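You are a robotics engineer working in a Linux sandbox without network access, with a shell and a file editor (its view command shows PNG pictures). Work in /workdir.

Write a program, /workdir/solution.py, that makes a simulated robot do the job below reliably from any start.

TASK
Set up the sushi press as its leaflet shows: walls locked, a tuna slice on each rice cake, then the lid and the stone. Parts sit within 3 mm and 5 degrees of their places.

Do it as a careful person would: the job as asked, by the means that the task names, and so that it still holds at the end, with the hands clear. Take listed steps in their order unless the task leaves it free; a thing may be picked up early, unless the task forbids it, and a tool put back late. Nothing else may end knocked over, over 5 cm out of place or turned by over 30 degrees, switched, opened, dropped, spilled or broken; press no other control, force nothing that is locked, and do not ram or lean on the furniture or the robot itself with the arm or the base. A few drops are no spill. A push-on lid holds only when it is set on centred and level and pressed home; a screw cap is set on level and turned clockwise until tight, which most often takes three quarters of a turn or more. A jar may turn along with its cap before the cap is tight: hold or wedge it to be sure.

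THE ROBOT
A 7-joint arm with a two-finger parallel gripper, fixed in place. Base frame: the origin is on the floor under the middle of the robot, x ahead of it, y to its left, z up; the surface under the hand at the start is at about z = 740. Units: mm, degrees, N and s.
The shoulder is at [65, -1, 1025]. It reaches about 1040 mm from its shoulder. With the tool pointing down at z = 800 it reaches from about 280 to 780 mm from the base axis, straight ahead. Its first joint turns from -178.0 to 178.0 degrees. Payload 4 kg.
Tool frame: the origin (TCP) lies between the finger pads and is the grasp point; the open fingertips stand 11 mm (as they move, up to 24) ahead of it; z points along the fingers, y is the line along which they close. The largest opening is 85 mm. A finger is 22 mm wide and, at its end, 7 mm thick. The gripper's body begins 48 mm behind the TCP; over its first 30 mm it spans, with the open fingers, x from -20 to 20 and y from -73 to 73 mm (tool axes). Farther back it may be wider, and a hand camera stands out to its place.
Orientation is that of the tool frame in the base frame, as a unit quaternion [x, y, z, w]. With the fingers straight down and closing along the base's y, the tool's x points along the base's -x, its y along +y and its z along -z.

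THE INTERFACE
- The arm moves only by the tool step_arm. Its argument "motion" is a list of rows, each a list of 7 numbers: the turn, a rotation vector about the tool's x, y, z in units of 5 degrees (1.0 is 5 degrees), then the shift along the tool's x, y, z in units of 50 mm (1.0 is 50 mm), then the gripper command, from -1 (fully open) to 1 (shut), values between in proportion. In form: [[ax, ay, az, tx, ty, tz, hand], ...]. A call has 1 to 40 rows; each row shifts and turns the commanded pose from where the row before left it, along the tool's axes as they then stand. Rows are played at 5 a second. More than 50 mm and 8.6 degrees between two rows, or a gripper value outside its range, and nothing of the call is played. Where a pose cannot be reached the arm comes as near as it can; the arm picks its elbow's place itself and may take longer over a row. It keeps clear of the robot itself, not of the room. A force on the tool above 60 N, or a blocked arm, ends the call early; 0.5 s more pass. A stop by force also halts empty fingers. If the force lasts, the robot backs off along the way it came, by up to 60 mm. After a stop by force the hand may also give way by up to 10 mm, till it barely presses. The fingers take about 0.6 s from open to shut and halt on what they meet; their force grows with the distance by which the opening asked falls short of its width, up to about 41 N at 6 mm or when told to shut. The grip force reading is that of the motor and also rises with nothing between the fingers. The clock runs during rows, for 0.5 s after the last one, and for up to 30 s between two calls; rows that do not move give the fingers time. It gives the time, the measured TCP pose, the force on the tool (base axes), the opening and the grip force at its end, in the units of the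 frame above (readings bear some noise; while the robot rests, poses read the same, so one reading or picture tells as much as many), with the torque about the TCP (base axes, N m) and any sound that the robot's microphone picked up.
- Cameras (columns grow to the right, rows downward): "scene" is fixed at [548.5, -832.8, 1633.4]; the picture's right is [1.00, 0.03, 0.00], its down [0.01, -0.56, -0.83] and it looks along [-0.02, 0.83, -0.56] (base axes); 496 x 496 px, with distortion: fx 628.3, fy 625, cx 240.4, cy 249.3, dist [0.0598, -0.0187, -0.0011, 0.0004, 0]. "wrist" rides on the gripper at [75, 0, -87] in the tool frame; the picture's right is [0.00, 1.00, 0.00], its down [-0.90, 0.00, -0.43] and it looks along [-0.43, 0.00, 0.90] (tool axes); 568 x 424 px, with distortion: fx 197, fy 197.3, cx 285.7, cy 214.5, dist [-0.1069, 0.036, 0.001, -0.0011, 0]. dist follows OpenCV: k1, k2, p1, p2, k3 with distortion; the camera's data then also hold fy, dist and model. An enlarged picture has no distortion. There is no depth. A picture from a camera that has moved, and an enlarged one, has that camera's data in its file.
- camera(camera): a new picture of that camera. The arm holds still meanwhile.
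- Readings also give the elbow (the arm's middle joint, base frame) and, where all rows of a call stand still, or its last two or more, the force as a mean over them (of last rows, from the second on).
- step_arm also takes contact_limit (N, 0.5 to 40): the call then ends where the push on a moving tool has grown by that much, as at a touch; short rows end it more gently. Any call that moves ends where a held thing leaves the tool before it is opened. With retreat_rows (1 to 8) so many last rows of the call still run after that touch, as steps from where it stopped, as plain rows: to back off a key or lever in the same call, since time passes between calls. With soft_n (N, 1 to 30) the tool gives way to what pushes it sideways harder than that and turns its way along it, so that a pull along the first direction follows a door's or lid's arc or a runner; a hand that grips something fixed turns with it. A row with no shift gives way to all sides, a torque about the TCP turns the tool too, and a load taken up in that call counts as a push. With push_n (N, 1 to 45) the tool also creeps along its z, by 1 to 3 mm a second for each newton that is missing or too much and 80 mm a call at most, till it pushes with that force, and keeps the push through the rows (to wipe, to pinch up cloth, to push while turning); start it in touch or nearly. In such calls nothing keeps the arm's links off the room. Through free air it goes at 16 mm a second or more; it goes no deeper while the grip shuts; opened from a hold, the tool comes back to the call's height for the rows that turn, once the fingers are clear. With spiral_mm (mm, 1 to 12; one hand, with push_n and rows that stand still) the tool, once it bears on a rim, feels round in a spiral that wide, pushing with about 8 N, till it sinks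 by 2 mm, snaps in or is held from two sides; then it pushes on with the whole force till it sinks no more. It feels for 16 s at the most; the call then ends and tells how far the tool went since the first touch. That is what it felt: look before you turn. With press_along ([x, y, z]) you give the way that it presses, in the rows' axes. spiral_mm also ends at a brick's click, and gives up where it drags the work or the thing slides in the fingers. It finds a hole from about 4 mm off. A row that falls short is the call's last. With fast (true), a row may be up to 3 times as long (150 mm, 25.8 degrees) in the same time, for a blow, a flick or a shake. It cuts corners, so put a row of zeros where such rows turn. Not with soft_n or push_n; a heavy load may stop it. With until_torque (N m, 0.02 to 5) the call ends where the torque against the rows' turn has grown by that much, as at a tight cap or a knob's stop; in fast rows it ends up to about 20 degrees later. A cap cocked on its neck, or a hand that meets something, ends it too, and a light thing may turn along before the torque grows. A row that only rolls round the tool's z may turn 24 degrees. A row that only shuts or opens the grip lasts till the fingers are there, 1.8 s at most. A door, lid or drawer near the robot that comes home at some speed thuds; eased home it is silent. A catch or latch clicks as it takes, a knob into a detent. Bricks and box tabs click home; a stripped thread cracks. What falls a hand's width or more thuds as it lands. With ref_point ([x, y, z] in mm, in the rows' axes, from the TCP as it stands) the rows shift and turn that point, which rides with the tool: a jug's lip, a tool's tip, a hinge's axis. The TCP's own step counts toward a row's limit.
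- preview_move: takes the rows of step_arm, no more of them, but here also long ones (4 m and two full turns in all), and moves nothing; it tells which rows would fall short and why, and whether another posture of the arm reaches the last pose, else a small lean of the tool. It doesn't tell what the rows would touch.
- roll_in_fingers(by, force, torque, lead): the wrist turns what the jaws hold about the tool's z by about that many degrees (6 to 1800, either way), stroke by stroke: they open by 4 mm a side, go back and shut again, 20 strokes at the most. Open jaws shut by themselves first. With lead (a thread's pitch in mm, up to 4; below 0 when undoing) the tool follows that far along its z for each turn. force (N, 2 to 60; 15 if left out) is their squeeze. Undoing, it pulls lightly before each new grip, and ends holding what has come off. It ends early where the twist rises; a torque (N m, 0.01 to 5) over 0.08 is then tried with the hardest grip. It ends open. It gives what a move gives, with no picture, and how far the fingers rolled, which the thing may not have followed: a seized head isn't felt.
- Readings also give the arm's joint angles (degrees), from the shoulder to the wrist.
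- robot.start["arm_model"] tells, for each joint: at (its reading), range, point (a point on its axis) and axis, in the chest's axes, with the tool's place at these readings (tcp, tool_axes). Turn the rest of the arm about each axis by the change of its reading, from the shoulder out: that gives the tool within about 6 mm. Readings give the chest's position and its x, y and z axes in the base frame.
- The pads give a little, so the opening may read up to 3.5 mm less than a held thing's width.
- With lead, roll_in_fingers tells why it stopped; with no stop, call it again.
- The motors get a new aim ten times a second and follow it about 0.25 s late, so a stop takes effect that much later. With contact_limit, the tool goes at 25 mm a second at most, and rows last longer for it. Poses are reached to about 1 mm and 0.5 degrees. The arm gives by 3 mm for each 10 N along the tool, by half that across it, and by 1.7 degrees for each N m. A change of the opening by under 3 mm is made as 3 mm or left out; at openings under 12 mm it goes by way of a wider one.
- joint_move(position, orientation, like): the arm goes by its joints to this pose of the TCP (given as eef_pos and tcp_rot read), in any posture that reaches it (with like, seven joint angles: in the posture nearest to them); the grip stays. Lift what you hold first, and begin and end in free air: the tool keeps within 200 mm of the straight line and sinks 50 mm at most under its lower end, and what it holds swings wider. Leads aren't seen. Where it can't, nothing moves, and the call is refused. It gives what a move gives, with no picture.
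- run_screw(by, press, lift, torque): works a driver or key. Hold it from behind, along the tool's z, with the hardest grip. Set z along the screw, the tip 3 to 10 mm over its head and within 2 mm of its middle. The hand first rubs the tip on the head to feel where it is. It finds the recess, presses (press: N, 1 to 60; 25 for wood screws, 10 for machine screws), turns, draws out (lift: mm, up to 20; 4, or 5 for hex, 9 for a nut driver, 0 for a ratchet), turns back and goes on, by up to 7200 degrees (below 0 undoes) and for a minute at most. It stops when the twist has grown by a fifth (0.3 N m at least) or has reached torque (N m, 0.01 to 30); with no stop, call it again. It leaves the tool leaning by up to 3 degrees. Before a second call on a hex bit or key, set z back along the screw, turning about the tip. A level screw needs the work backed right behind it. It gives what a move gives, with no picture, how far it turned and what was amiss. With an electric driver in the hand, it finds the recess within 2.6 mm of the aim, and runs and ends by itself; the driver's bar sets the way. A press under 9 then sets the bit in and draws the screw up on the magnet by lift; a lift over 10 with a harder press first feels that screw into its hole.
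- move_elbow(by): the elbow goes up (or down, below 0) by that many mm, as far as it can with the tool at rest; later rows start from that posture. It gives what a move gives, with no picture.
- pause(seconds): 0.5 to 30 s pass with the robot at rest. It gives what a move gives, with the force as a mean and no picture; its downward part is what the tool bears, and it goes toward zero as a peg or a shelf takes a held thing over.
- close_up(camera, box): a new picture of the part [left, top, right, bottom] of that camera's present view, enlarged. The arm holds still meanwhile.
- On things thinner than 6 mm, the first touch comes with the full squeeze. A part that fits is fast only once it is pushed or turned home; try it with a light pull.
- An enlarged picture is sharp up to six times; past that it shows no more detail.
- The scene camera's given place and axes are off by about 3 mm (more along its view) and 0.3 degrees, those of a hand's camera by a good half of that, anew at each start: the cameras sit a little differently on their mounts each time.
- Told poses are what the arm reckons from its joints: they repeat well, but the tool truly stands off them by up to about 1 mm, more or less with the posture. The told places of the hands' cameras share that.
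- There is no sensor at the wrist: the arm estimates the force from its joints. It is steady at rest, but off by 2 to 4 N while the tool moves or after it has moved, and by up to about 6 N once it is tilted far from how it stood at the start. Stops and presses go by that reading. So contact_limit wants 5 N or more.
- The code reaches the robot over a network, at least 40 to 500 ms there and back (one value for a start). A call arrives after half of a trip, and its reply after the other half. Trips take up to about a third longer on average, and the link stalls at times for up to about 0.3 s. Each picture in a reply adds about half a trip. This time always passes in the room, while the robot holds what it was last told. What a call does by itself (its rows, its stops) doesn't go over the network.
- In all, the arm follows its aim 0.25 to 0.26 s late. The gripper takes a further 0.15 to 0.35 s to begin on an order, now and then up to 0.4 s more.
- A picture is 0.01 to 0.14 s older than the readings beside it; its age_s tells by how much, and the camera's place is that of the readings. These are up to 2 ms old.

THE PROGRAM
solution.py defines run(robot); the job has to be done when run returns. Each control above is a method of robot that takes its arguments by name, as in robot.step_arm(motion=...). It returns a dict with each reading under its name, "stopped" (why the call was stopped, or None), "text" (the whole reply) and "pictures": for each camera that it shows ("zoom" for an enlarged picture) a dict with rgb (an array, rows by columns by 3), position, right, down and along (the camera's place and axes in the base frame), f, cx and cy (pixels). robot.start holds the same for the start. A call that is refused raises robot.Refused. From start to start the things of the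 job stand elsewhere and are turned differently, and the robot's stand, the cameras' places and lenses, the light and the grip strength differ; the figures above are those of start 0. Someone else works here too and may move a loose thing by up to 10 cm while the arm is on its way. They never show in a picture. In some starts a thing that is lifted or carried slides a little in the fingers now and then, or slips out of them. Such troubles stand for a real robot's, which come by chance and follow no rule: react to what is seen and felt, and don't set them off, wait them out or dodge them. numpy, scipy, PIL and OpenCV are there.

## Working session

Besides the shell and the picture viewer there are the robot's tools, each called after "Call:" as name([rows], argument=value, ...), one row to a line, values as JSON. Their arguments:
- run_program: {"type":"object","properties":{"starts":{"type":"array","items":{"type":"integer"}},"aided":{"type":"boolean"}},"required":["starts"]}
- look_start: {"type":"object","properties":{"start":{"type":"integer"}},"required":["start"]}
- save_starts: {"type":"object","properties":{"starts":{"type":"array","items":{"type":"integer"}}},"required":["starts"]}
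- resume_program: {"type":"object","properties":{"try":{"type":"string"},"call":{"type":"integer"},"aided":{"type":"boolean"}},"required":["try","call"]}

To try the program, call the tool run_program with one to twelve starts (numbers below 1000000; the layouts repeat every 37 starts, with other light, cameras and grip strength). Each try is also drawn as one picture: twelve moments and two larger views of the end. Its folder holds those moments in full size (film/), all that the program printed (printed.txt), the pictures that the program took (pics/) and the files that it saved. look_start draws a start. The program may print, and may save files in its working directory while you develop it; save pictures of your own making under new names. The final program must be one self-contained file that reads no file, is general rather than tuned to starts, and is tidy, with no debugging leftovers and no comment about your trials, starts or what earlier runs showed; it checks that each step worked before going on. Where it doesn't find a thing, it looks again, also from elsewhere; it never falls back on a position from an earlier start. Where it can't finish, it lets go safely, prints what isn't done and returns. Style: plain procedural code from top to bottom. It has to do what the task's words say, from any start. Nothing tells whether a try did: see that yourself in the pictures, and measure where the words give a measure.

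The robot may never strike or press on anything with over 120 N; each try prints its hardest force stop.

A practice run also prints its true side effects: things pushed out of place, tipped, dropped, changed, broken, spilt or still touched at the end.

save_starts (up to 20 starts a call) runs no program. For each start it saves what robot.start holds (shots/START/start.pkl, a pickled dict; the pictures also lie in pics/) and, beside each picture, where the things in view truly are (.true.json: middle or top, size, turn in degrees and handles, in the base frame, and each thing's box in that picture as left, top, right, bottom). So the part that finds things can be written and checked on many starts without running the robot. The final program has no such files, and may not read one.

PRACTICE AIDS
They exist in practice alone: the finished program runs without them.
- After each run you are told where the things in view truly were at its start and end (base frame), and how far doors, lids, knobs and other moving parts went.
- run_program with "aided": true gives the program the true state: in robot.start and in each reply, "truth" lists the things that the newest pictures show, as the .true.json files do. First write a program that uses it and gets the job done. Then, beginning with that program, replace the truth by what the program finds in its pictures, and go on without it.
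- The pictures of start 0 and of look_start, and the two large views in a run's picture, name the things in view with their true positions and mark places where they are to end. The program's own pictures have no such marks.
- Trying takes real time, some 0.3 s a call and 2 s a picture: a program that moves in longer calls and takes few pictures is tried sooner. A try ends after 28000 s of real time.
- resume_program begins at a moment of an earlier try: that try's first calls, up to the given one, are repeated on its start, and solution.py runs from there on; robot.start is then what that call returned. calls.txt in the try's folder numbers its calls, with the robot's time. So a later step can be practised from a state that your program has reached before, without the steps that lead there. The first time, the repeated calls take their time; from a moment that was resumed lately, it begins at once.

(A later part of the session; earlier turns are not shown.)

```bash
cd /workdir && cat src/g_work.py
```

```text
# ---------------------------------------------------------------- looking

STEPS = [(kind, pose(place, turn(EZ, yaw))) for kind, yaw, places in [
    ("long wall", 0, [(0, 32, 28), (0, -32, 28)]),
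    ("short wall", 90, [(81, 0, 28), (-81, 0, 28)]),
    ("rice cake", 0, [(0, 0, 22), (50, 0, 22), (-50, 0, 22)]),
    ("tuna slice", 0, [(0, 0, 37.5), (50, 0, 37.5), (-50, 0, 37.5)]),
    ("lid", 0, [(0, 0, 60)]),
    ("stone", 0, [(0, 0, 81.5)])] for place in places]  # the leaflet's steps, in the base's frame
CAVITY = 75.0  # from the middle of the press to its short walls


def look_from(centre, side, out, height, twist=0, points=None):
    """A picture from above a spot beside the centre and farther out than it."""
    bearing, distance = to_polar(pose(centre))[:2]
    travel(from_polar([bearing + np.degrees(side / max(distance, 350)),
                       np.clip(distance + out, 280, 690), height, 0, 0, twist]))
    return snap(points)


def loose_parts():
    return [part for part in WORK["parts"] if "step" not in part and part["kind"] != "base"
            and part is not WORK["held"]]


def on_table(base):
    """A copy of the base, set level and at the height that it must have."""
    place = levelled(base["pose"])
    return dict(base, pose=shifted(place, (TABLE + 12 - place[2, 3]) * EZ))


def from_base(points):
    """Points as seen from the press's base."""
    return apply(inverse(WORK["base"]["pose"]), points)


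def places_for(step):
    kind, place = STEPS[step]
    return [WORK["base"]["pose"] @ place @ pose(axes=turn(EZ, yaw))
            for yaw in range(0, 360, 90 if kind in FOOD else 180)]


def in_place(part, step, slack=1.0):
    """Whether a part, as measured, is where this step wants it."""
    kind, goal = STEPS[step]
    half, place = SHAPES[kind]["half"], from_base(part["pose"][:3, 3])
    x, y, z = place - goal[:3, 3]
    if kind in FOOD:  # it can't reach into a wall, nor lie level a little above the layer below
        x -= np.clip(abs(place[0]) + half[0] - CAVITY, 0, 3) * np.sign(place[0])
        z *= 4.5 / half[2]
    tilt = min(np.linalg.norm(turn_between(part["pose"], goal)) for goal in places_for(step))
    return part["kind"] == kind and max(np.hypot(x, y), abs(z)) < 2.5 * slack and tilt < 4.5 * slack


def open_steps():
    return sorted(set(range(len(STEPS))) - {part.get("step") for part in WORK["parts"]})


def missing():
    wanted = ["base"] + [kind for kind, _ in STEPS]
    for part in WORK["parts"]:
        wanted.remove(part["kind"])
    return wanted


def check_placed(views):
    """Takes for loose again what was put in place, is uncovered, and now shows elsewhere."""
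    for part in [part for part in WORK["parts"] if "step" in part]:
        faces, others, trial = SHAPES[part["kind"]]["faces"], all_but(part), dict(part)
        top = apply(part["pose"], faces[faces[:, 1, 2] > 0.5, 0] + 0.4 * EZ)
        if np.mean([in_sight(view, part, others, top) for view in views]) > 0.4:
            fit(trial, views, others, (4, 3, 2, 1.2, 1), [2, 2, 5, 5, 5, 2])
            rating = support(trial, views, others)
            if rating < 0.4 or (rating > 0.75 and not in_place(trial, part["step"], 1.15)):
                print("The", part["kind"], "has left its place")
                part["doubted"] = part.pop("step")


def believable(part):
    """Whether a find is plain, among the others, or on once bare table, and so no mere drawing."""
    points = cloud(part)
    return (part["support"] > 0.86 or not MOUNT.any() or beyond_fence(part["pose"][:2, 3]) < 20
            or (points[:, 2].min() < TABLE + 6 and bare_share(points) > 0.5))


def take_stock(views, grid, feet, fallen=False):
    """Forgets the loose parts that aren't where they were, and searches for the missing ones."""
    likely = [(part["kind"], part["pose"]) for part in WORK["parts"] if "doubted" in part]
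    WORK["parts"] = [part for part in WORK["parts"] if "doubted" not in part]
    for part in loose_parts():
        if sum(in_picture(view, project(view, part["pose"][:3, 3])[0], 40) for view in views) >= 2:
            trial, others = dict(part), all_but(part)
            fit(trial, views, others, (3, 2, 1.5), [3] * 6)
            if support(trial, views, others) < SEEN:
                WORK["parts"] = others
    if WORK["base"]:
        likely += [(STEPS[step][0], places_for(step)[0]) for step in open_steps()[:1]]
        likely += [(kind, WORK["base"]["pose"] @ pose((x, 0, foot + SHAPES[kind]["half"][2])))
                   for kind in FOOD for foot in (12, 32) for x in range(-50, 51, 10)]
    if missing():
        found = search(views, grid, missing(), WORK["parts"], feet, likely, fallen)
        WORK["parts"] += filter(believable, found)
    if WORK["parts"]:
        outlines = [cloud(part)[:, :2] for part in WORK["parts"]]
        hull = ConvexHull(np.vstack([WORK["extent"]] + outlines))
        WORK.update(extent=hull.points[hull.vertices], fence=hull.equations)


def note_bare(grid, least):
    """Adds what shows the table's colour so plainly to the map of the bare table."""
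    table = np.pad(cv2.GaussianBlur(grid["table"][0], (0, 0), 0.8), 1)
    WORK["bare"] |= sample(table, (WORK["spots"] - grid["corner"][:2]) / CELL + 1) > least
    WORK["covered"] = WORK["spots"][::2, ::2][~WORK["bare"][::2, ::2]]


def survey(centre, twist=0, span=370):
    """Looks over the table to both sides of a spot, finds parts, and maps where it is bare."""
    sides, distance = np.linspace(-span, span, 6), to_polar(pose(centre))[1]
    views = [look_from(centre, side * distance / max(distance, 500), reach - distance, TABLE + 260,
                       twist) for reach, way in ((400, -1), (610, 1)) for side in sides[::way]]
    learn_tint(views)
    grid = gather(views, centre, span + 170, TABLE + 72)
    take_stock(views, grid, (TABLE + 1, TABLE + 7))
    cells = np.indices(grid["table"][0].shape)[::-1].transpose(1, 2, 0)
    WORK.update(spots=grid["corner"][:2] + CELL * cells, bare=False)
    note_bare(grid, 0.45)
    return views


def look_near(centre):
    """Looks anew at all around a spot."""
    top = max(cloud(part)[:, 2].max() for part in WORK["parts"])
    views = [look_from(centre, side, out, max(TABLE + 230, top + 50))
             for side, out in ((-100, -110), (100, -110), (100, 20), (-100, 20))]
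    grid = gather(views, centre, 240, TABLE + 120)
    note_bare(grid, 0.7)
    base = WORK["base"]
    if np.linalg.norm(base["pose"][:3, 3] - centre) < 200 and not measure_press(views):
        for found in search(views, grid, ["base"], [], [TABLE]):
            move_press(found["pose"] @ pose(axes=turn(EZ, 180 * (
                found["pose"][:3, 0] @ base["pose"][:3, 0] < 0))))
    feet = TABLE + np.array([1, 7, 16, 24, 34, 44, 54, 64])
    take_stock(views, grid, feet, True)
    check_placed(views)
    if any("doubted" in part for part in WORK["parts"]):
        take_stock(views, grid, feet, True)


def look_again(centre):
    """Looks round a spot and then, while a part is missing, at the press and all over the table."""
    look_near(centre)
    if missing():
        look_near(WORK["base"]["pose"][:3, 3])
    for twist, span in ((0, 370), (50, 480)):
        if missing():
            survey(WORK["base"]["pose"][:3, 3], twist, span)


def move_press(place):
    """Notes a new pose of the base, which takes along what has been put on it."""
    for part in WORK["parts"]:
        if "step" in part:
            part["pose"] = place @ inverse(WORK["base"]["pose"]) @ part["pose"]
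    WORK["base"]["pose"] = place


def measure_press(views):
    """Fits the base to new views. Gives whether it is still about where it was."""
    base, others = on_table(WORK["base"]), all_but(WORK["base"])
    fit(base, views, others, (5, 3, 1.5, 1, 0.8), [0.1, 0.1, 3, 5, 5, 0.5])
    if support(base, views, others) < SEEN:
        return False
    move_press(base["pose"])
    return True


def find_things():
    """Surveys the table where the first pictures hint at the base. Gives the survey's views."""
    robot = ARM["robot"]
    pictures = {name: robot.start["pictures"][name] for name in ("scene", "wrist")}
    for swing in (25, -50, -25, 0):
        hints = []
        for view in (make_view(pictures["scene"]),
                     make_view(pictures["wrist"], tool_pose(), ARM["readings"]["gripper_width"])):
            learn_tint([view])
            hints += search([view], gather([view], SHOULDER + 300 * EX, 750, TABLE + 28),
                            ["base"], [], [TABLE])
        if hints:
            centre = max(hints, key=lambda hint: hint["support"] * hint["score"])["pose"][:3, 3]
            views = survey(centre)
            for base in [part for part in WORK["parts"] if part["kind"] == "base"]:
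                WORK["base"] = base
                if np.linalg.norm(base["pose"][:3, 3] - centre) > 100 or missing():
                    views += survey(base["pose"][:3, 3], 30)
                return views
        travel(from_polar([to_polar(tool_pose())[0] + swing, 450, TABLE + 330, 0, 0, 0]))
        pictures = {name: robot.camera(camera=name)["pictures"][name] for name in pictures}
    raise GiveUp("the base isn't to be seen")


def calibrate(earlier):
    """Finds how the hand's camera sits by looking at the base from all round."""
    base = WORK["base"]
    for _ in range(3):
        views = [look_from(base["pose"][:3, 3], 0, 0, TABLE + height, twist, cloud(base))
                 for height, twist in [(260, 0), (260, 110), (140, 110), (140, 0), (140, -110),
                                       (260, -110)]]
        trial, others = on_table(base), all_but(base)
        fit(trial, views, others, np.geomspace(20, 0.9, 15), [0.2, 0.2, 5, 9, 9, 0.1], True)
        if sorted(support(trial, [view], others) for view in views)[1] > SEEN:
            for part in others:
                part["pose"] = shifted(part["pose"], (trial["pose"] - base["pose"])[:3, 3])
                fit(part, earlier, WORK["parts"])
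            base["pose"] = trial["pose"]
            return
        MOUNT[:] = 0
        look_near(base["pose"][:3, 3])
    raise GiveUp("the base can't be measured")


def look_across(part, across, points):
    """Pictures of these points from above a part, a little to either side along a direction."""
    centre = part["pose"][:3, 3]
    out, side = (turn(EZ, -heading(centre - SHOULDER)) @ unit(across * [1, 1, 0]))[:2] * 85
    if side * wrapped(heading(tool_pose()[:3, 3] - SHOULDER) - heading(centre - SHOULDER)) < 0:
        out, side = -out, -side
    height = max(TABLE + 190, cloud(part)[:, 2].max() + 70)
    return [look_from(centre, way * side, way * out - 45, height, 0, points) for way in (1, -1)]


def inspect(part):
    """Measures a part from two sides. Gives whether it is there."""
    across = part["pose"][:3, 1 if abs(part["pose"][2, 1]) < 0.7 else 2]
    views, others, trials = look_across(part, across, cloud(part)), all_but(part), []
    flips = (0, 180) if SHAPES[part["kind"]]["colour"] == "wood" else (0,)
    for flip, roll in itertools.product(flips, (None, 0, -6, 6)):
        place = part["pose"] @ pose(axes=turn(EX, flip + (roll or 0)))
        trial = {"kind": part["kind"], "pose": levelled(place) if roll is None else place}
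        turns = 0.1 + 9 * abs(trial["pose"][2, :3]) if roll is None else [15] * 3
        fit(trial, views, others, (4, 3, 2, 1.2, 1), [*turns, 15, 15, 15])
        level = (roll is None) * (0.1 if part["kind"] in FOOD else 0.03)
        upright = 0.03 * trial["pose"][2, 2]
        trials.append((support(trial, views, others) + level + upright, trial["pose"]))
    part["pose"] = max(trials, key=lambda trial: trial[0])[1]
    return support(part, views, others) > SEEN


# ---------------------------------------------------------------- handling

SINKS = {"long wall": 8, "short wall": 48, "rice cake": 40, "tuna slice": 20, "lid": 9,
         "stone": 18}  # how deep each part goes in between others
# How far the fingers go into soft food, stage by stage: a few newtons, too little for a dent.
SQUEEZE = {"rice cake": (-1.6, 2.6), "tuna slice": (1.45,)}
PRESS = 2.8  # the same for fingertips that are set on it


def close_on(kind, width, more):
    """Grips a part: wood and stone firmly, food lightly, by so much more than at the first try."""
    if kind not in FOOD:
        if abs(set_opening(0) + 1 - width) > 3.2:
            raise Setback("the fingers didn't close on the " + kind)
        return
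    for _ in range(4):
        for depth in SQUEEZE[kind]:
            set_opening(width - depth - more)
        forces = [ARM["readings"]["finger_force"]]
        for _ in range(3):
            ARM["readings"] = ARM["robot"].pause(seconds=0.5)
            forces.append(ARM["readings"]["finger_force"])
        if np.mean(forces[1:]) < 0.6:
            more += 0.7
        elif max(forces) < 7 and -2.8 < ARM["readings"]["gripper_width"] - ARM["opening"] < 1.15:
            return
        set_opening(width + 8)
    raise Setback("the fingers didn't close on the " + kind)


def pick(part, move, more):
    """Takes hold of a part, after a last look from just above it."""
    ARM["opening"] = move["opening"]
    travel(part["pose"] @ move["grip"] @ BACK)
    view = snap(cloud(part))
    level = abs(part["pose"][2, :3])
    fit(part, [view], WORK["parts"], (3, 2, 1.2, 1), [*(0.3 + 3 * level), *(4 - 3.5 * level)])
    if support(part, [view], WORK["parts"]) < SEEN:
        raise Setback("the " + part["kind"] + " isn't where it was")
    tool = part["pose"] @ move["grip"]
    settle(tool @ BACK, 0.7)
    if feel_to(tool, 6) > 2.5:
        follow(straight(tool_pose(), tool @ BACK, 15))
        raise Setback("the fingers met something beside the " + part["kind"])
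    close_on(part["kind"], move["width"], more)
    missed = inverse(tool) @ tool_pose()
    part["grip"], part["from"] = move["grip"] @ pose(missed[:3, 3] * [1, 0, 1]), part["pose"]
    WORK["held"] = part


def measure_grip(view):
    """Fits the held part to a view, as it may have slid. Gives whether it is borne out."""
    part, others, trials = WORK["held"], all_but(WORK["held"]), []
    closing = abs(part["grip"][:3, 1])
    squash = closing * (1 - view["width"] / 2 / (closing @ SHAPES[part["kind"]]["half"]))
    turns = [3.5] * 3 if part["kind"] in FOOD else 0.5 + 3 * closing
    for swing in (0, -8, 8, -18, 18):
        for slide in (0, 4, 8, 12):
            slid = pose(slide * EZ, turn(EY, swing)) @ inverse(part["grip"])
            trial = {"kind": part["kind"], "pose": view["tool"] @ slid,
                     "squash": squash * (part["kind"] in FOOD)}
            fit(trial, [view], others, (4, 2.5, 1.5, 1, 0.8), [*turns, *(3 - 2.5 * closing)])
            trials.append((support(trial, [view], others) - 0.1 * bool(swing) - 0.004 * slide,
                           trial["pose"]))
        score, place = max(trials, key=lambda trial: trial[0])
        if score > 0.8:
            break
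    if score > SEEN:
        part.update(pose=place, grip=inverse(place) @ view["tool"])
    return score > SEEN


def still_held():
    """Looks whether the held part is in the fingers."""
    part = WORK["held"]
    part["pose"] = tool_pose() @ inverse(part["grip"])
    return ARM["readings"]["gripper_width"] > 5 and measure_grip(snap(cloud(part)))


def let_go(opening):
    set_opening(opening)
    WORK["held"] = None
    follow(straight(tool_pose(), tool_pose() @ pose(-50 * EZ), 13))


def put(move):
    """Takes the held part to the move's goal, aiming by a picture from just above it."""
    part, base = WORK["held"], WORK["base"]
    kind, in_press, local = part["kind"], move["in_press"], inverse(base["pose"]) @ move["goal"]
    entry = max(0, SINKS[kind] - move["lift"]) if in_press else 0
    rise, last = (entry + 15) * EZ, np.inf
    for _ in range(4):
        goal = base["pose"] @ local if in_press else move["goal"]
        above = shifted(goal, rise) @ part["grip"]
        if np.linalg.norm(above[:2, 3] - tool_pose()[:2, 3]) > 8:
            travel(above)
        settle(above, 1.5)
        part["pose"] = tool_pose() @ inverse(part["grip"])
        view = snap(np.vstack([cloud(part), cloud(base)]) if in_press else cloud(part))
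        if not measure_grip(view):
            raise Setback("the " + kind + " doesn't show in the fingers")
        if in_press and not measure_press([view]):
            look_near(base["pose"][:3, 3])
            continue
        goal = base["pose"] @ local if in_press else move["goal"]
        tool = goal @ part["grip"]
        change = inverse(above) @ shifted(tool, rise)
        if np.linalg.norm(change[:3, 3]) > 4 or np.linalg.norm(turn_between(above, tool)) > 2.5:
            continue
        gently = kind in FOOD or (in_press and "wall" not in kind)
        # Food for an end of the press enters nearer to the middle and then goes up to the wall.
        inward = -0.04 * local[0, 3] * base["pose"][:3, 0] * (in_press and kind in FOOD)
        settle(shifted(tool, inward + (entry + (4 if gently else 8)) * EZ))
        depth = -1.6 if gently else 14
        short = feel_to(shifted(tool, inward - depth * EZ), 6 if gently else 7) - max(depth, 0)
        if in_press and not gently and 2 < short < 14:  # a wall on the edge of its seat
            outward = base["pose"][:3, 0] * local[0, 3] / 81
            feel_to(shifted(tool_pose(), outward), 6)
            short = feel_to(shifted(tool, outward - depth * EZ), 20) - depth
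        # A wall's height in the fingers is hard to see: two like touches are taken for the floor.
        on_floor = short < 14 and not gently and (abs(short - last) < 2 or not in_press)
        if short < 2 + gently or on_floor:
            if in_press and kind in FOOD:
                settle(shifted(tool, (tool_pose()[2, 3] - tool[2, 3]) * EZ), 0.5)
            part["pose"] = shifted(goal, -move["lift"] * EZ)
            let_go(move["release"])
            return
        last = short
    raise Setback("the " + kind + " doesn't go into its place")


def carry(move):
    """Lifts the held part and puts it down. If a light grip feels empty, the camera decides."""
    for tries_left in (3, 2, 1, 0):
        try:
            follow(straight(tool_pose(), shifted(tool_pose(), 16 * EZ), 8))
            return put(move)
        except Slip:
            if not (tries_left and still_held()):
                raise


def set_aside(lost=False):
    """Lays the held part on the bare table as it hangs; only opens if it has been lost."""
    part = WORK["held"]
    if still_held() or (ARM["readings"]["gripper_width"] > 5 and not lost):
        turns = all_round([levelled(part["pose"])[:3, :3]])
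        places = next(spare_places(part, turns), [part["from"]])
        tool = min((place @ part["grip"] for place in places),
                   key=lambda tool: (posture_cost(tool), abs(to_polar(tool)[5])))
        travel(shifted(tool, 25 * EZ))
        feel_to(shifted(tool, (1 if part["kind"] in FOOD else -5) * EZ), 6)
        part["pose"] = tool_pose() @ inverse(part["grip"])
    let_go(ARM["readings"]["gripper_width"] + 14)


def nudge(part):
    """Works food along the press to the nearest free place with the fingertips, and pats it down.

    Food that lies about flat is drawn by its top; other food is shoved from behind.
    """
    frame, half = WORK["base"]["pose"], SHAPES[part["kind"]]["half"]
    local, points = inverse(frame) @ part["pose"], from_base(cloud(part))
    places = [STEPS[step][1][:3, 3] for step in open_steps() if STEPS[step][0] == part["kind"]]
    x, _, z = min(places, key=lambda place: abs(place[0] - local[0, 3]))
    way, flat = np.sign(x - 0.9 * local[0, 3]), abs(local[2, 2]) > 0.9
    ARM["opening"] = 14.0 * flat
    axes = min((turn(EZ, yaw) @ DOWN for yaw in (90, -90)),
               key=lambda axes: posture_cost(frame @ pose((x, 0, 50), axes)))
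    if flat:
        depth = PRESS + 0.3 * min(len(WORK["mishaps"]), 3)
        top = local[2, 3] + half[2] - depth + 12 * abs(local[2, :2]).sum()
        askew = turn(EZ, wrapped(4 * heading(local[:, 0])) / 4)
        stroke = [pose((*local[:2, 3], top), askew @ axes), pose((x + way, 0, top), axes)]
    else:
        stroke = [pose((along, 0, points[:, 2].min() + 3), axes)
                  for along in (way * ((way * points[:, 0]).min() - 17), x - way * (half[0] + 8))]
    pat = [pose((x, 0, z + half[2]), axes)]
    others = np.vstack([cloud(other) for other in all_but(part)])
    for tips in (stroke, pat)[:2 if local[2, 3] > z + 3 else 1]:
        tools = [shifted(frame @ tip, fingertip(ARM["opening"]) * EZ) for tip in tips]
        lift = max(needed_lift(tool, ARM["opening"], ARM["opening"], others) for tool in tools)
        travel(shifted(tools[0], (lift + 45) * EZ))
        settle(shifted(tools[0], (lift + (5 if flat and tips is stroke else 30)) * EZ))
        for tool in tools:
            feel_to(shifted(tool, lift * EZ), 6)
        follow(straight(tool_pose(), shifted(tool_pose(), 45 * EZ), 12))


def way_out(part):
    """The best shift that takes a lying part clear of the others and keeps it on the table."""
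    centre, half = part["pose"][:3, 3], SHAPES[part["kind"]]["half"]
    known = KDTree(np.vstack([cloud(other)[:, :2] for other in WORK["parts"]]))
    boards = WORK["covered"][known.query(WORK["covered"], distance_upper_bound=7)[0] > 7]
    points = np.vstack([cloud(other) for other in all_but(part)]
                       + [np.c_[boards, np.full(len(boards), TABLE + BOARD - 1)]])
    points = points[(points[:, 2] > cloud(part)[:, 2].min() + 2.5)
                    & (np.linalg.norm(points - centre, axis=1) < 260)]
    points = points[(abs(apply(inverse(part["pose"]), points)) - half).max(1) > 0.5]
    wide = cv2.erode(WORK["bare"].astype(np.uint8), np.ones((25, 25)), borderValue=0)
    rims = ConvexHull(WORK["spots"][wide > 0]).equations
    options, lengths = [], np.arange(0, 125, 5)
    for yaw in np.arange(0, 360, 15) + heading(part["pose"][:, 0]):
        shifts = lengths[:, None] * turn(EZ, yaw)[:, 0]
        gaps = np.array([(abs(apply(inverse(part["pose"]), points - shift)) - half).max(1)
                         .min(initial=99) for shift in shifts])
        outside = ((centre + shifts)[:, :2] @ rims[:, :2].T + rims[:, 2]).max(1).clip(0)
        free = (np.minimum.accumulate(gaps) > min(gaps[0], 1) - 1.5) & (outside <= outside[0])
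        options += zip((np.minimum(gaps, 22) - gaps[0] - lengths / 30)[free], shifts[free])
    gain, shift = max(options, key=lambda option: option[0])
    return shift if gain > 2 else None


def drag(part):
    """Sets the fingertips on a fallen wall and draws it clear. Gives whether there was a way."""
    on_base = is_astray(part) and cloud(part)[:, 2].min() > TABLE + 10
    if "wall" not in part["kind"] or abs(part["pose"][2, 1]) < 0.5 or on_base or WORK["drags"] > 2:
        return False
    faces, shift = SHAPES[part["kind"]]["faces"], way_out(part)
    top = apply(part["pose"], faces[faces[:, 1] @ part["pose"][2, :3] > 0.49, 0]).mean(0)
    tools = [pose(top + fingertip(26) * EZ, turn(EZ, heading(part["pose"][:, 0]) + yaw) @ DOWN)
             for yaw in (90, -90, 0, 180)]
    others = np.vstack([cloud(other) for other in all_but(part)])
    costs = [posture_cost(tool) + 2 * (k > 1) + needed_lift(tool, 26, 26, others) ** 2
             for k, tool in enumerate(tools)]
    if shift is None or min(costs) > 25:
        return False
    tool, ARM["opening"] = tools[np.argmin(costs)], 26.0
    travel(tool @ BACK)
    settle(shifted(tool, 12 * EZ), 1)
    feel_to(shifted(tool, -8 * EZ), 6)
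    play(straight(tool_pose(), shifted(tool_pose(), shift), 4), push_n=10)
    follow(straight(tool_pose(), shifted(tool_pose(), 45 * EZ), 12))
    part["pose"] = shifted(part["pose"], shift)
    WORK["drags"] += 1
    return True


def sits_right(part, step):
    """Looks from above and from two sides whether a part has come to its place in the press."""
    base, others, trials = WORK["base"], all_but(part), []
    points = np.vstack([cloud(base), cloud(part)])
    views = [snap(points)] + look_across(part, base["pose"][:3, int(step < 2)], points)
    if not measure_press(views):
        return False
    for rise in (0, SHAPES[part["kind"]]["half"][2]) if part["kind"] in FOOD else (0, 5, 10):
        trial = dict(part, pose=shifted(part["pose"], rise * EZ))
        fit(trial, views, others, (3, 2, 1.2, 1), [3, 3, 4, 4, 4, 3])
        trials.append((support(trial, views, others) - 0.003 * rise, trial["pose"]))
    score, part["pose"] = max(trials, key=lambda trial: trial[0])
    return score > SEEN and in_place(part, step)


def is_astray(part):
    """Whether a loose part lies on the press or in it."""
    return (abs(from_base(cloud(part))[:, :2]) < [104, 52]).all(1).any()


def astray():
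    return list(filter(is_astray, loose_parts()))


def next_part(step):
    """The topmost part that is astray on the press, or else the handiest one for this step."""
    kind, goal = STEPS[step][0], places_for(step)[0][:3, 3]
    if all(part["kind"] != kind for part in loose_parts()):
        look_again(goal)
    loose = [part for part in loose_parts() if part["kind"] == kind]
    if not loose:
        raise GiveUp("no loose " + kind + " is to be seen")
    if astray():
        return max(astray(), key=lambda part: part["pose"][2, 3])
    return min(loose, key=lambda part: np.linalg.norm(part["pose"][:3, 3] - goal)
               - 15 * part["pose"][2, 3] * (kind in FOOD)
               - 200 * max(part["pose"][2, 2], 2 * abs(part["pose"][2, 0])))


def neighbours(part):
    """The parts that may keep a finger from this one: food last, else the nearest first.

    Only a wall is worth taking a long wall out of the press again, and only while that is free.
    """
    movable = loose_parts()
    if "wall" in part["kind"] and {2, 3} <= set(open_steps()):
        movable += [wall for wall in WORK["parts"] if wall.get("step") in (0, 1)]
    gaps = [(other["kind"] in FOOD, KDTree(cloud(part)).query(cloud(other))[0].min(), other)
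            for other in movable if other is not part]
    return [other for _, gap, other in sorted(gaps, key=lambda entry: entry[:2]) if gap < 24]


def choose_move(part, step):
    """A part and its move: this part or, if it is hemmed in, a neighbour that makes room for it."""
    tight = []
    for other in [part] + neighbours(part):
        if other is part or inspect(other):
            due = other["kind"] == STEPS[step][0] and "step" not in other and len(astray()) < 2
            move = plan(other, places_for(step) if due else [])
            if move and move["lack"] < (2 if WORK["mishaps"] else 3):
                return other, move
            if other is part and drag(part):
                raise Setback("the " + part["kind"] + " had to be drawn clear")
            tight += [(other, move)] * bool(move)
    inside = (abs(from_base(part["pose"][:3, 3])[:2]) < [CAVITY, 30]).all()
    if part["kind"] in FOOD and inside and not (tight and len(WORK["mishaps"]) % 4 == 3):
        nudge(part)
        raise Setback("the " + part["kind"] + " had to be pushed along")
    if not tight:
        raise Setback("there is no way to take the " + part["kind"])
    return tight[0]


def do_step():
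    """Brings the next part to its place in the press, by as many moves and tries as that takes."""
    part, trouble, more = None, None, 0
    WORK.update(mishaps=[], drags=0)
    for _ in range(20):
        try:
            if WORK["held"]:
                set_aside(lost=isinstance(trouble, Slip))
                more = min(more + 0.4, 1.2)
            if trouble and part:
                part["doubted"] = True
                look_again(part["pose"][:3, 3])
            step, part, trouble = open_steps()[0], None, None
            part = next_part(step)
            if not inspect(part):
                raise Setback("the " + part["kind"] + " isn't where it was")
            # Food that no push has brought any nearer is judged less strictly.
            slack = np.interp(len(WORK["mishaps"]), [3, 10], [1, 1 + (part["kind"] in FOOD)])
            for other in open_steps():
                if in_place(part, other, slack):
                    part["step"] = other
                    return
            part, move = choose_move(part, step)
            part.pop("step", None)
            pick(part, move, more)
            carry(move)
            if move["in_press"]:
                if not sits_right(part, step):
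                    raise Setback("the " + part["kind"] + " doesn't sit right")
                part["step"] = step
                return
        except (Setback, ARM["robot"].Refused) as reason:
            print("Trying again:", reason)
            trouble = reason
            if not isinstance(reason, Slip):
                WORK["mishaps"].append(tool_pose())
    raise GiveUp("the " + STEPS[open_steps()[0]][0] + " can't be brought to its place")


def withdraw():
    """Lays down whatever is still held and takes the hand clear of the work."""
    for _ in range(3):
        try:
            if WORK["held"]:
                set_aside()
            return travel(from_polar([to_polar(tool_pose())[0], 420, TABLE + 260, 0, 0, 0]))
        except (Setback, ARM["robot"].Refused) as reason:
            print("The hand isn't clear yet:", reason)


def run(robot):
    ARM.update(robot=robot, readings=robot.start, opening=85.0)
    WORK.update(parts=[], base=None, held=None, extent=SHOULDER[None, :2], mishaps=[])
    MOUNT[:] = 0
    try:
        calibrate(find_things())
        for _ in range(2 * len(STEPS)):
            if open_steps():
                do_step()
    except (GiveUp, Setback, robot.Refused) as reason:
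        print("Stopped:", reason)
    if open_steps():
        print("Not done:", ", ".join(STEPS[step][0] for step in open_steps()))
    withdraw()
```

```bash
cd /workdir && cat src/b_shapes.py src/d_find.py; cat t19.py t13.py tools.py
```

```text
# ---------------------------------------------------------------- shapes

def mirrored(x, y, z):
    """A box, given by its three spans, together with its mirror images in x and y."""
    spans = {(tuple(sorted(sx * v for v in x)), tuple(sorted(sy * v for v in y)), z)
             for sx in (1, -1) for sy in (1, -1)}
    return [np.array(span, float).T for span in sorted(spans)]


def within(boxes, points, margin=0.0):
    """Which points lie in one of the boxes, each given by its low and high corner."""
    points = points[..., None, :]
    return ((points > boxes[:, 0] - margin) & (points < boxes[:, 1] + margin)).all(-1).any(-1)


def spread(low, high, step, inset):
    count = max(1, int(round((high - low - 2 * inset) / step)))
    return low + inset + (np.arange(count) + 0.5) * (high - low - 2 * inset) / count


def shape(boxes, radius, colour):
    """A solid made of boxes, with points along its outer edges and on its faces."""
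    boxes = np.array(boxes)
    edges, faces = [], []
    for box, k in itertools.product(boxes, range(3)):
        i, j = (k + 1) % 3, (k + 2) % 3
        ek, ei, ej = np.eye(3)[[k, i, j]]
        for si, sj, t in itertools.product((0, 1), (0, 1), spread(*box[:, k], 4, radius)):
            point = ek * t + ei * box[si, i] + ej * box[sj, j]
            a, b = ei * (2 * si - 1), ej * (2 * sj - 1)
            if not within(boxes, point + 0.3 * np.array([a + b, a - b, b - a])).any():
                edges.append((point, ek, a, b))
        for side, u, v in itertools.product((0, 1), spread(*box[:, i], 8, 1),
                                            spread(*box[:, j], 8, 1)):
            point, normal = ek * box[side, k] + ei * u + ej * v, ek * (2 * side - 1)
            if not within(boxes, point + 0.3 * normal):
                faces.append((point, normal))
    return {"boxes": boxes, "half": boxes[:, 1].max(0), "radius": radius, "colour": colour,
            "edges": np.array(edges), "faces": np.array(faces)}


SHAPES = {
    "base": shape(mirrored((-110, 110), (-60, 60), (-12, 4))
                  + mirrored((-74.4, 74.4), (-25.4, 25.4), (4, 12))
                  + mirrored((-74.4, 74.4), (38.6, 47.4), (4, 12)), 1.0, "wood"),
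    "long wall": shape(mirrored((-102, 102), (-6, 6), (-24, 0))
                       + mirrored((-74.4, 74.4), (-6, 6), (0, 24))
                       + mirrored((87.6, 102), (-6, 6), (0, 24)), 0.6, "wood"),
    "short wall": shape(mirrored((-50, 50), (-6, 6), (0, 24))
                        + mirrored((-25.4, 25.4), (-6, 6), (-24, 0))
                        + mirrored((38.6, 50), (-6, 6), (-24, 0)), 0.6, "wood"),
    "lid": shape(mirrored((-74, 74), (-25, 25), (-17, -1))
                 + mirrored((40, 56), (-20, 20), (-1, 17)), 1.0, "wood"),
    "stone": shape(mirrored((-37, 37), (-23, 23), (-22.5, 22.5)), 5.2, "grey"),
    "rice cake": shape(mirrored((-23.5, 23.5), (-23.5, 23.5), (-10, 10)), 3.6, "rice"),
    "tuna slice": shape(mirrored((-23, 23), (-23, 23), (-5.5, 5.5)), 0.0, "tuna"),
}
# A slice is measured by the red field on its top.
SHAPES["tuna slice"]["edges"] = np.array([
    edge for edge in shape(mirrored((-19.5, 19.5), (-19.5, 19.5), (5, 5.5)), 0, "")["edges"]
    if edge[0, 2] == 5.5])


def inner_points(kind):
    """Points a little way under a part's surface."""
    return SHAPES[kind]["faces"][:, 0] - 4 * SHAPES[kind]["faces"][:, 1]


def corners(boxes):
    return np.vstack([list(itertools.product(*box.T)) for box in boxes])


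def fingertip(width):
    """How far the fingertips stand ahead of the TCP at this opening."""
    return np.sqrt(57.5 ** 2 - (width / 2 - 5.7) ** 2) - 33.0


def hand_boxes(width):
    """The fingers, their links and the gripper's body, in the tool frame."""
    tip, gap = fingertip(width), width / 2
    return np.array(mirrored((-11, 11), (gap, gap + 8), (tip - 7, tip))
                    + mirrored((-11, 11), (gap, gap + 14), (tip - 37, tip - 7))
                    + mirrored((-19.5, 19.5), (gap - 1, gap + 31), (tip - 52, tip - 37))
                    + mirrored((-20, 20), (min(gap, 8), max(gap + 31, 66)), (-80, tip - 52))
                    + mirrored((-20, 20), (-38, 38), (-80, -55))
                    + mirrored((-38, 38), (-45, 45), (-150, -80)))


# ---------------------------------------------------------------- finding things

CELL, LAYER = 2.5, 4.0  # spacing of the grid in which the evidence is gathered
COLOURS = ("wood", "grey", "rice", "tuna", "table")
SEEN = 0.58  # the support from which a part counts as being there
RESTS = {"+z": np.eye(3), "-z": turn(EX, 180), "+y": turn(EX, 90), "+x": turn(EY, -90),
         "-x": turn(EY, 90)}  # a part's axes, by the side that is up
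LIES = {"base": ["+z"], "long wall": ["+z", "-z", "+y"], "short wall": ["+z", "-z", "+y", "+x"],
        "lid": ["+z", "-z", "+y"], "stone": ["+z", "+x"], "rice cake": ["+z", "+x"],
        "tuna slice": ["+z"]}


def slants(kind):
    """A part's axes for all the ways in which it may lean on something."""
    step = min(22.5, 900 / SHAPES[kind]["half"][0])
    widest = 180 if SHAPES[kind]["colour"] == "wood" else 70
    return [turn(EY, pitch) @ turn(EX, roll) for pitch in step * np.arange(4)
            for roll in np.arange(-180, 180, 22.5) if abs(roll) <= widest and (pitch or roll > 0)]


def clear_of(view, parts):
    """A picture that is 1 where neither these parts, the hand nor the picture's rim show."""
    clear = np.zeros(view["rgb"].shape[:2], np.float32)
    clear[4:-4, 4:-4] = 1
    solids = [(part["pose"], box) for part in parts for box in SHAPES[part["kind"]]["boxes"]]
    if view["tool"] is not None:
        solids += [(view["tool"], box + [[-2], [2]]) for box in hand_boxes(view["width"])]
    for place, box in solids:
        pixels, local = project(view, apply(place, corners([box])))
        if local[:, 2].min() > 10:
            cv2.fillConvexPoly(clear, cv2.convexHull(pixels.astype(np.int32)), 0)
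    return clear


def gather(views, centre, radius, top, ignored=()):
    """Edges and colours that the views show on level planes over a square of the table."""
    size, heights = int(2 * radius / CELL), np.arange(TABLE, top + LAYER, LAYER)
    corner = np.r_[centre[:2] - radius, TABLE]
    sums = np.zeros((len(heights), size, size, 3 + len(COLOURS)), np.float32)
    for view in views:
        back = inverse(camera_of(view))
        lens = np.array([[view["f"], 0, view["centre"][0]], [0, view["f"], view["centre"][1]],
                         [0, 0, 1]]) @ back[:3]
        blur = 0.4 * CELL * view["f"] / (camera_of(view)[2, 3] - TABLE)
        smooth = cv2.GaussianBlur(view["rgb"], (0, 0), blur)
        tones = np.dstack([log_colour(smooth) * np.float32([1.5, 1.5, 1]), clear_of(view, ignored)])
        colours = np.dstack([colour_match(view, smooth, name, True) for name in COLOURS])
        for layer, z in zip(sums, heights):
            plane = lens @ [[CELL, 0, corner[0]], [0, CELL, corner[1]], [0, 0, z], [0, 0, 1]]
            flags = cv2.INTER_LINEAR | cv2.WARP_INVERSE_MAP
            flat = cv2.warpPerspective(tones, plane, (size, size), flags=flags)
            depth = plane[2, 0] * np.arange(size) + plane[2, 1] * np.arange(size)[:, None]
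            seen = (cv2.erode(flat[..., 3], None) > 0.99) & (depth + plane[2, 2] > 0)
            dx, dy = (cv2.Sobel(flat, -1, k, 1 - k)[seen][:, :3] / 4 for k in (1, 0))
            energy = (dx ** 2 + dy ** 2).sum(1) + 0.12 ** 2
            matches = cv2.warpPerspective(colours, plane, (size, size), flags=flags)[seen]
            layer[seen] += np.c_[np.ones(len(dx)), (dy ** 2 - dx ** 2).sum(1) / energy,
                                 -2 * (dx * dy).sum(1) / energy, matches]
    count = sums[..., 0] + 0.3
    maps = {name: sums[..., 3 + k] / count for k, name in enumerate(COLOURS)}
    return dict(maps, edges=(sums[..., 1] + 1j * sums[..., 2]) / count, corner=corner,
                room=(centre, radius, top))


def cells_of(grid, points):
    """Flat indices of the grid's cells at these points."""
    index = np.rint((points - grid["corner"]) / [CELL, CELL, LAYER]).astype(int)
    return np.ravel_multi_index(np.moveaxis(index, -1, 0)[::-1], grid["edges"].shape, mode="clip")


def unexplained(grid, known):
    """A copy of the grid without the evidence that these parts account for, with the room left."""
    free = np.ones(grid["edges"].shape, bool)
    for part in known:
        for low, high in SHAPES[part["kind"]]["boxes"]:
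            points = np.mgrid[tuple(slice(a - 1, b + 1.1, 1.5) for a, b in zip(low, high))]
            free.ravel()[cells_of(grid, apply(part["pose"], points.reshape(3, -1).T))] = False
    return dict(grid, free=free, **{name: grid[name] * free for name in ("edges", *COLOURS)})


def template(kind, rest):
    """What shows from above of a part that lies this way: edge points, their ways, face points."""
    edges, faces = SHAPES[kind]["edges"] @ rest.T, SHAPES[kind]["faces"] @ rest.T
    edges, faces = edges[edges[:, 2:, 2].max(1) > 0.5], faces[faces[:, 1, 2] > 0.5, 0]
    above = SHAPES[kind]["boxes"], pose(axes=rest), EZ * 1e4
    edges = edges[~shaded(*above, edges[:, 0] + 0.4 * (edges[:, 2] + edges[:, 3]))]
    faces = faces[~shaded(*above, faces + 0.4 * EZ)]
    edges, faces = edges[::1 + len(edges) // 140], faces[::1 + len(faces) // 50]
    return edges[:, 0], unit(edges[:, 1, :2]) @ [1, 1j], faces


def likeness(grid, colour, edge_cells, ways, face_cells):
    edges = (grid["edges"].ravel().take(edge_cells, mode="clip") * np.conj(ways ** 2)).real.mean(-1)
    return edges * grid[colour].ravel().take(face_cells, mode="clip").mean(-1)


def guesses(grid, kind, rest, feet, count):
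    """The best level poses for a part that lies this way, with its foot at one of these heights."""
    colour, (edges, ways, faces) = SHAPES[kind]["colour"], template(kind, rest)
    half = abs(rest) @ SHAPES[kind]["half"]
    spots = np.mgrid[:grid["edges"].shape[1]:2, :grid["edges"].shape[1]:2, :1].reshape(3, -1).T
    middle = faces[np.hypot(*faces[:, :2].T).argmin(), 2] * EZ
    core = inner_points(kind) @ rest.T
    found = []
    for foot in feet:
        places = grid["corner"] + CELL * spots + EZ * (foot - TABLE + half[2])
        places = places[grid[colour].ravel()[cells_of(grid, places + middle)] > 0.3]
        if not len(places):
            continue
        origin = np.r_[grid["corner"][:2] + CELL * 60, places[0, 2]]
        starts = (cells_of(grid, places) - cells_of(grid, origin))[:, None]
        for yaw in np.arange(0, 180 if abs(rest[2, 2]) > 0.99 else 360, 300 / half[:2].max()):
            on_edges, on_faces, in_core = (
                cells_of(grid, apply(pose(origin, turn(EZ, yaw)), points))
                for points in (edges, faces, core[::1 + len(core) // 30]))
            tinted = grid[colour].ravel().take(starts + on_faces[::5], mode="clip").mean(1)
            kept = np.nonzero(tinted > 0.3)[0]
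            free = grid["free"].ravel().take(starts[kept] + in_core, mode="clip").mean(1)
            kept = kept[free > 0.8]
            scores = likeness(grid, colour, starts[kept] + on_edges,
                              ways * np.exp(1j * np.radians(yaw)), starts[kept] + on_faces)
            found += [(scores[k], places[kept[k]], yaw) for k in np.argsort(-scores)[:12]]
    best = []
    for _, spot, yaw in sorted(found, key=lambda guess: -guess[0]):
        if all(np.hypot(*(spot - other)[:2]) > 18 or abs(wrapped(2 * (yaw - way))) > 50
               for other, way in best):
            best.append((spot, yaw))
            if len(best) == count:
                break
    return [pose(spot, turn(EZ, yaw)) for spot, yaw in best]


def polished(grid, kind, rest, place):
    """A guess, improved by trying poses around it, tilted ones too. Gives score and pose."""
    edges, ways, faces = template(kind, rest)
    random, width = np.random.default_rng(0), np.array([6.0, 6, 3, 4, 4, 3])
    for _ in range(7):
        changes = random.normal(0, width, (200, 6))
        axes = Rotation.from_rotvec(np.radians(changes[:, :3])).as_matrix() @ place[:3, :3]
        cells = [cells_of(grid, points @ axes.transpose(0, 2, 1) + place[:3, 3]
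                          + changes[:, None, 3:]) for points in (edges, faces)]
        scores = likeness(grid, SHAPES[kind]["colour"], cells[0],
                          ways * (axes[:, 0, :1] + 1j * axes[:, 1, :1]), cells[1])
        best = np.argsort(-scores)[:16]
        place = nudged(place, changes[best].mean(0))
        width = 0.4 * width + 0.6 * changes[best].std(0)
    return scores[best].mean(), place @ pose(axes=rest)


def support(part, views, others):
    """How well the views bear a part out, from 0 to 1: by its outline and by its colour."""
    model = SHAPES[part["kind"]]
    hits, tries, colour = np.zeros(3), np.zeros(3), []
    for view in views:
        points, along, weight, index = edges_in(view, part, others)
        if len(points) < 4:
            continue
        gap, strength, _, local = match_edges(view, points, along, model["colour"], 3)
        slack = 0.8 + 0.7 * local[:, 2] / view["f"]
        ways = model["edges"][index, 1]
        hits += (weight * ramp(strength, 0.01, 0.04) * ramp(abs(gap), 1.6 * slack, slack)) @ ways
        tries += weight @ ways
        normals = model["faces"][:, 1] @ part["pose"][:3, :3].T
        points = apply(part["pose"], model["faces"][:, 0]) + 0.4 * normals
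        seen, on_top = in_sight(view, part, others, points), normals[:, 2] > 0.5
        points = points[seen & on_top if (seen & on_top).sum() > 3 else seen]
        if len(points):
            rgb = sample(view["rgb"], project(view, points)[0][None])[0]
            colour += list(colour_match(view, rgb, model["colour"]))
    share = np.sqrt(tries)
    outline = share @ (hits / (tries + 1)) / max(share.sum(), 1)
    return outline * ramp(np.sum(colour) / (len(colour) + 1), 0.1, 0.7)


def overlap(part, other):
    """Whether two parts would take up the same room."""
    for a, b in ((part, other), (other, part)):
        points = apply(inverse(b["pose"]) @ a["pose"], inner_points(a["kind"]))
        if within(SHAPES[b["kind"]]["boxes"], points).mean() > 0.04:
            return True
    return False


def candidates(kind, poses, count, views, known):
    """So many of the best-scored poses, all different, fitted to the views and rated."""
    found, tried = [], []
    for score, place in sorted(poses, key=lambda guess: -guess[0]):
        part = {"kind": kind, "pose": place, "score": score}
        repeated = any(abs((inverse(place) @ other)[:3, 3]).max() < 5
                       and abs(place[:3, 0] @ other[:3, 0]) > 0.99
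                       and place[2, :3] @ other[2, :3] > 0.99 for other in tried)
        if len(tried) < count and not repeated and not any(overlap(part, other) for other in known):
            tried.append(place)
            fit(part, views, known, (5, 3, 2, 1.5))
            found.append(dict(part, support=support(part, views, known)))
    return found


def best_of(found, wanted, known, least):
    """The best-supported parts of the wanted kinds that leave room for each other."""
    chosen, wanted = [], list(wanted)
    for part in sorted(found, key=lambda part: -part["support"] - 0.03 * part["pose"][2, 2]):
        if (part["support"] > least and part["kind"] in wanted
                and not any(overlap(part, other) for other in known + chosen)):
            chosen.append(part)
            wanted.remove(part["kind"])
    return chosen


def search(views, grid, wanted, known, feet, likely=(), fallen=False):
    """The parts of the wanted kinds (one entry for each) that the views show beside the known.

    likely holds kinds and poses that are tried whatever the grid shows. Parts that may have
    fallen are looked for at all slants, unless they are plainly seen lying level: first by
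    what sticks out from the known parts, then in front of these too.
    """
    found, grid = [], unexplained(grid, known)
    more = [unexplained(gather(views, *grid["room"], known), known), grid] if fallen else []
    for kind in sorted(set(wanted)):
        count = wanted.count(kind)
        poses = [polished(grid, kind, RESTS[side], place) for side in LIES[kind]
                 for place in guesses(grid, kind, RESTS[side], feet, 6 + 3 * count)]
        hunches = [(1, place) for name, place in likely if name == kind]
        found += candidates(kind, poses + hunches, 6 + 4 * count + len(hunches), views, known)
        for evidence in more:
            if len(best_of(found, [kind] * count, known, 0.85)) < count:
                poses = [polished(evidence, kind, rest, place) for rest in slants(kind)
                         for place in guesses(evidence, kind, rest, feet, 3 + count)]
                found += candidates(kind, poses, 40, views, known)
    return best_of(found, wanted, known, SEEN)
"""colour of the top faces of known parts in the logged pictures: share of clipped pixels, match"""
from tools import *
import glob,collections
for d in sorted(sum((glob.glob('runs/%s*/log.pkl'%p) for p in sys.argv[1:]),[])):
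    L=pickle.load(open(d,'rb'));R=collections.defaultdict(list)
    for e in L[20:90]:
        if 'after' not in e or e['tag'] not in('inspect','sits','near'): continue
        v=logview(e);parts=e['after']['parts']
        for p in parts:
            m=SHAPES[p['kind']];n=m['faces'][:,1]@p['pose'][:3,:3].T
            pts=(apply(p['pose'],m['faces'][:,0])+.4*n)[n[:,2]>.5]
            pts=pts[in_sight(v,p,parts,pts)]
            if len(pts)>8:
                rgb=sample(v['rgb'],project(v,pts)[0][None])[0]
                R[m['colour']].append((colour_match(v,rgb,m['colour']).mean(),(rgb.max(1)>250).mean(),*np.median(rgb,0),*np.median(log_colour(rgb)-TINT[False],0)))
    out=''
    for c in ('wood','rice','tuna'):
        a=np.array(R[c]);w=a[np.argsort(a[:,0])[len(a)//20]]
        out+=' | %s clip %.2f p5 %.2f'%(c,a[:,1].mean(),w[0])+(' %s %s'%(w[2:5].round(),w[5:]) if w[0]<.6 else '')
    print(d[5:17],TINT[False].round(2),out)
"""t13.py: redo all logged look_near searches where something was missing; prints support of what is found"""
from t10 import *
import os,glob,io,contextlib
runs=sys.argv[1:]
for run in runs:
    L=loadlog(run);W=pickle.load(open('runs/%s/work.pkl'%run,'rb'));C.WORK.update({k:W[k] for k in('extent','fence','bare','spots','covered')})
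    idx=[i for i,e in enumerate(L) if e['tag']=='near'][::4][:int(os.environ.get('K',5))]
    for i in idx:
        t=time.time()
        with contextlib.redirect_stdout(io.StringIO()): views,new=redo(run,i,L)
        print(run,i,'%.0fs'%(time.time()-t),'|'.join('%s %s t%.0f s%.2f'%(p['kind'][:5],p['pose'][:3,3].round(),np.degrees(np.arccos(p['pose'][2,2])),p['support']) for p in new),missing() or '',flush=True)
import pickle,json,sys,os,numpy as np,cv2
sys.path.insert(0,'/workdir')
import core as C
C.WORK.update(parts=[],base=None,held=None,extent=C.SHOULDER[None,:2],mishaps=[])
from core import *
from showlog import tile
np.set_printoptions(suppress=True,precision=2,linewidth=200)
KIND={'press base':'base','long press wall':'long wall','short press wall':'short wall','press lid':'lid','press stone':'stone','rice cake':'rice cake','tuna slice':'tuna slice'}
def truth(s):
    T={}
    for c in ('scene','wrist'):
        for t in json.load(open(f'/workdir/shots/{s%37}/pics/000_{c}.true.json'))['things']:
            if t['name'] in KIND: T[(t['name'],tuple(t['centre']))]=t
    return [dict(kind=KIND[t['name']],pose=pose(t['centre'],turn(EZ,t['yaw'])),tilt=t['tilt']) for t in T.values()]
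def oldview(P): return make_view(P,pose(*P['tool']) if P['cam']=='wrist' else None,P['width'])
def draw(view,parts,up=1):
    im=np.clip(view['rgb'],0,255).astype(np.uint8)
    im=cv2.resize(im,None,fx=up,fy=up,interpolation=cv2.INTER_CUBIC)
    for p in parts:
        pts,al,ol=edges_in(view,p,parts)[:3]
        for (u,v),o in zip((project(view,pts)[0]+.5)*up-.5,ol):
            cv2.circle(im,(int(u*16),int(v*16)),14,(0,255,0) if o>.5 else (255,0,255),-1,cv2.LINE_AA,4)
    return im
def desc(T):
    R=T[:3,:3];return '%s yaw %.2f tilt %.2f'%(T[:3,3],heading(R[:,0]),np.degrees(np.arccos(np.clip(R[2,2],-1,1))))
def edge_report(part,views,others,reach=2.5):
    E=SHAPES[part['kind']]['edges'];G={}
    for v in views:
        pts,al,ol,idx=edges_in(v,part,others)
        if len(pts)<4: continue
        gap,st,pull,loc=match_edges(v,pts,al,SHAPES[part['kind']]['colour'],reach)
        way=pull@camera_of(v)[:3,:3].T@part['pose'][:3,:3]
        for i,g,s,w,o in zip(idx,gap,st,way,ol):
            p,d,a,b=E[i];k=int(np.argmax(d))
            key=('xyz'[k],)+tuple(float(abs(p[j]) if j<2 else p[j]) for j in range(3) if j!=k)
            ax=[j for j in range(3) if j!=k]
            if s>0.03: G.setdefault(key,[]).append([w[j]*(np.sign(p[j]) if j<2 else 1) for j in ax]+[g,o>.5])
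    for k,v in sorted(G.items()):
        v=np.array(v);out=''
        for nm,m in (('outl',v[:,3]>0),('crease',v[:,3]==0)):
            if m.sum()<8: continue
            A=v[m,:2];b=v[m,2];x=np.zeros(2)
            for it in range(10):
                w=1/(1+((b-A@x)/(0.4 if it>3 else 1))**2)**2;x=np.linalg.solve((A.T*w)@A+np.eye(2)*.5,(A.T*w)@b)
            out+=' %s n=%d -> %s sd %.2f'%(nm,m.sum(),x+k[1:],np.median(abs(b-A@x)))
        if out: print('  ',k,out)
def loadviews(path): return [make_view(*x) for x in pickle.load(open(path,'rb'))]
def loadlog(run):
    import glob
    return pickle.load(open(glob.glob(f'/workdir/runs/{run}*/log.pkl')[0],'rb'))
def logview(e):
    C.MOUNT[:]=e['mount'];C.TINT.update(e['tint'])
    return make_view(e['picture'],e['tool'],e['width'])
def sheet(ims,cols=3,h=420,out='/tmp/a.png'):
    ims=[cv2.resize(i,None,fx=min(h/i.shape[0],1.35*h/i.shape[1]),fy=min(h/i.shape[0],1.35*h/i.shape[1]),interpolation=cv2.INTER_AREA) for i in ims]
    w=max(i.shape[1] for i in ims);M=np.zeros((h*((len(ims)+cols-1)//cols),w*cols,3),np.uint8)
    for k,i in enumerate(ims): M[k//cols*h:k//cols*h+i.shape[0],k%cols*w:k%cols*w+i.shape[1]]=i[:h]
    cv2.imwrite(out,M[...,::-1])
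```

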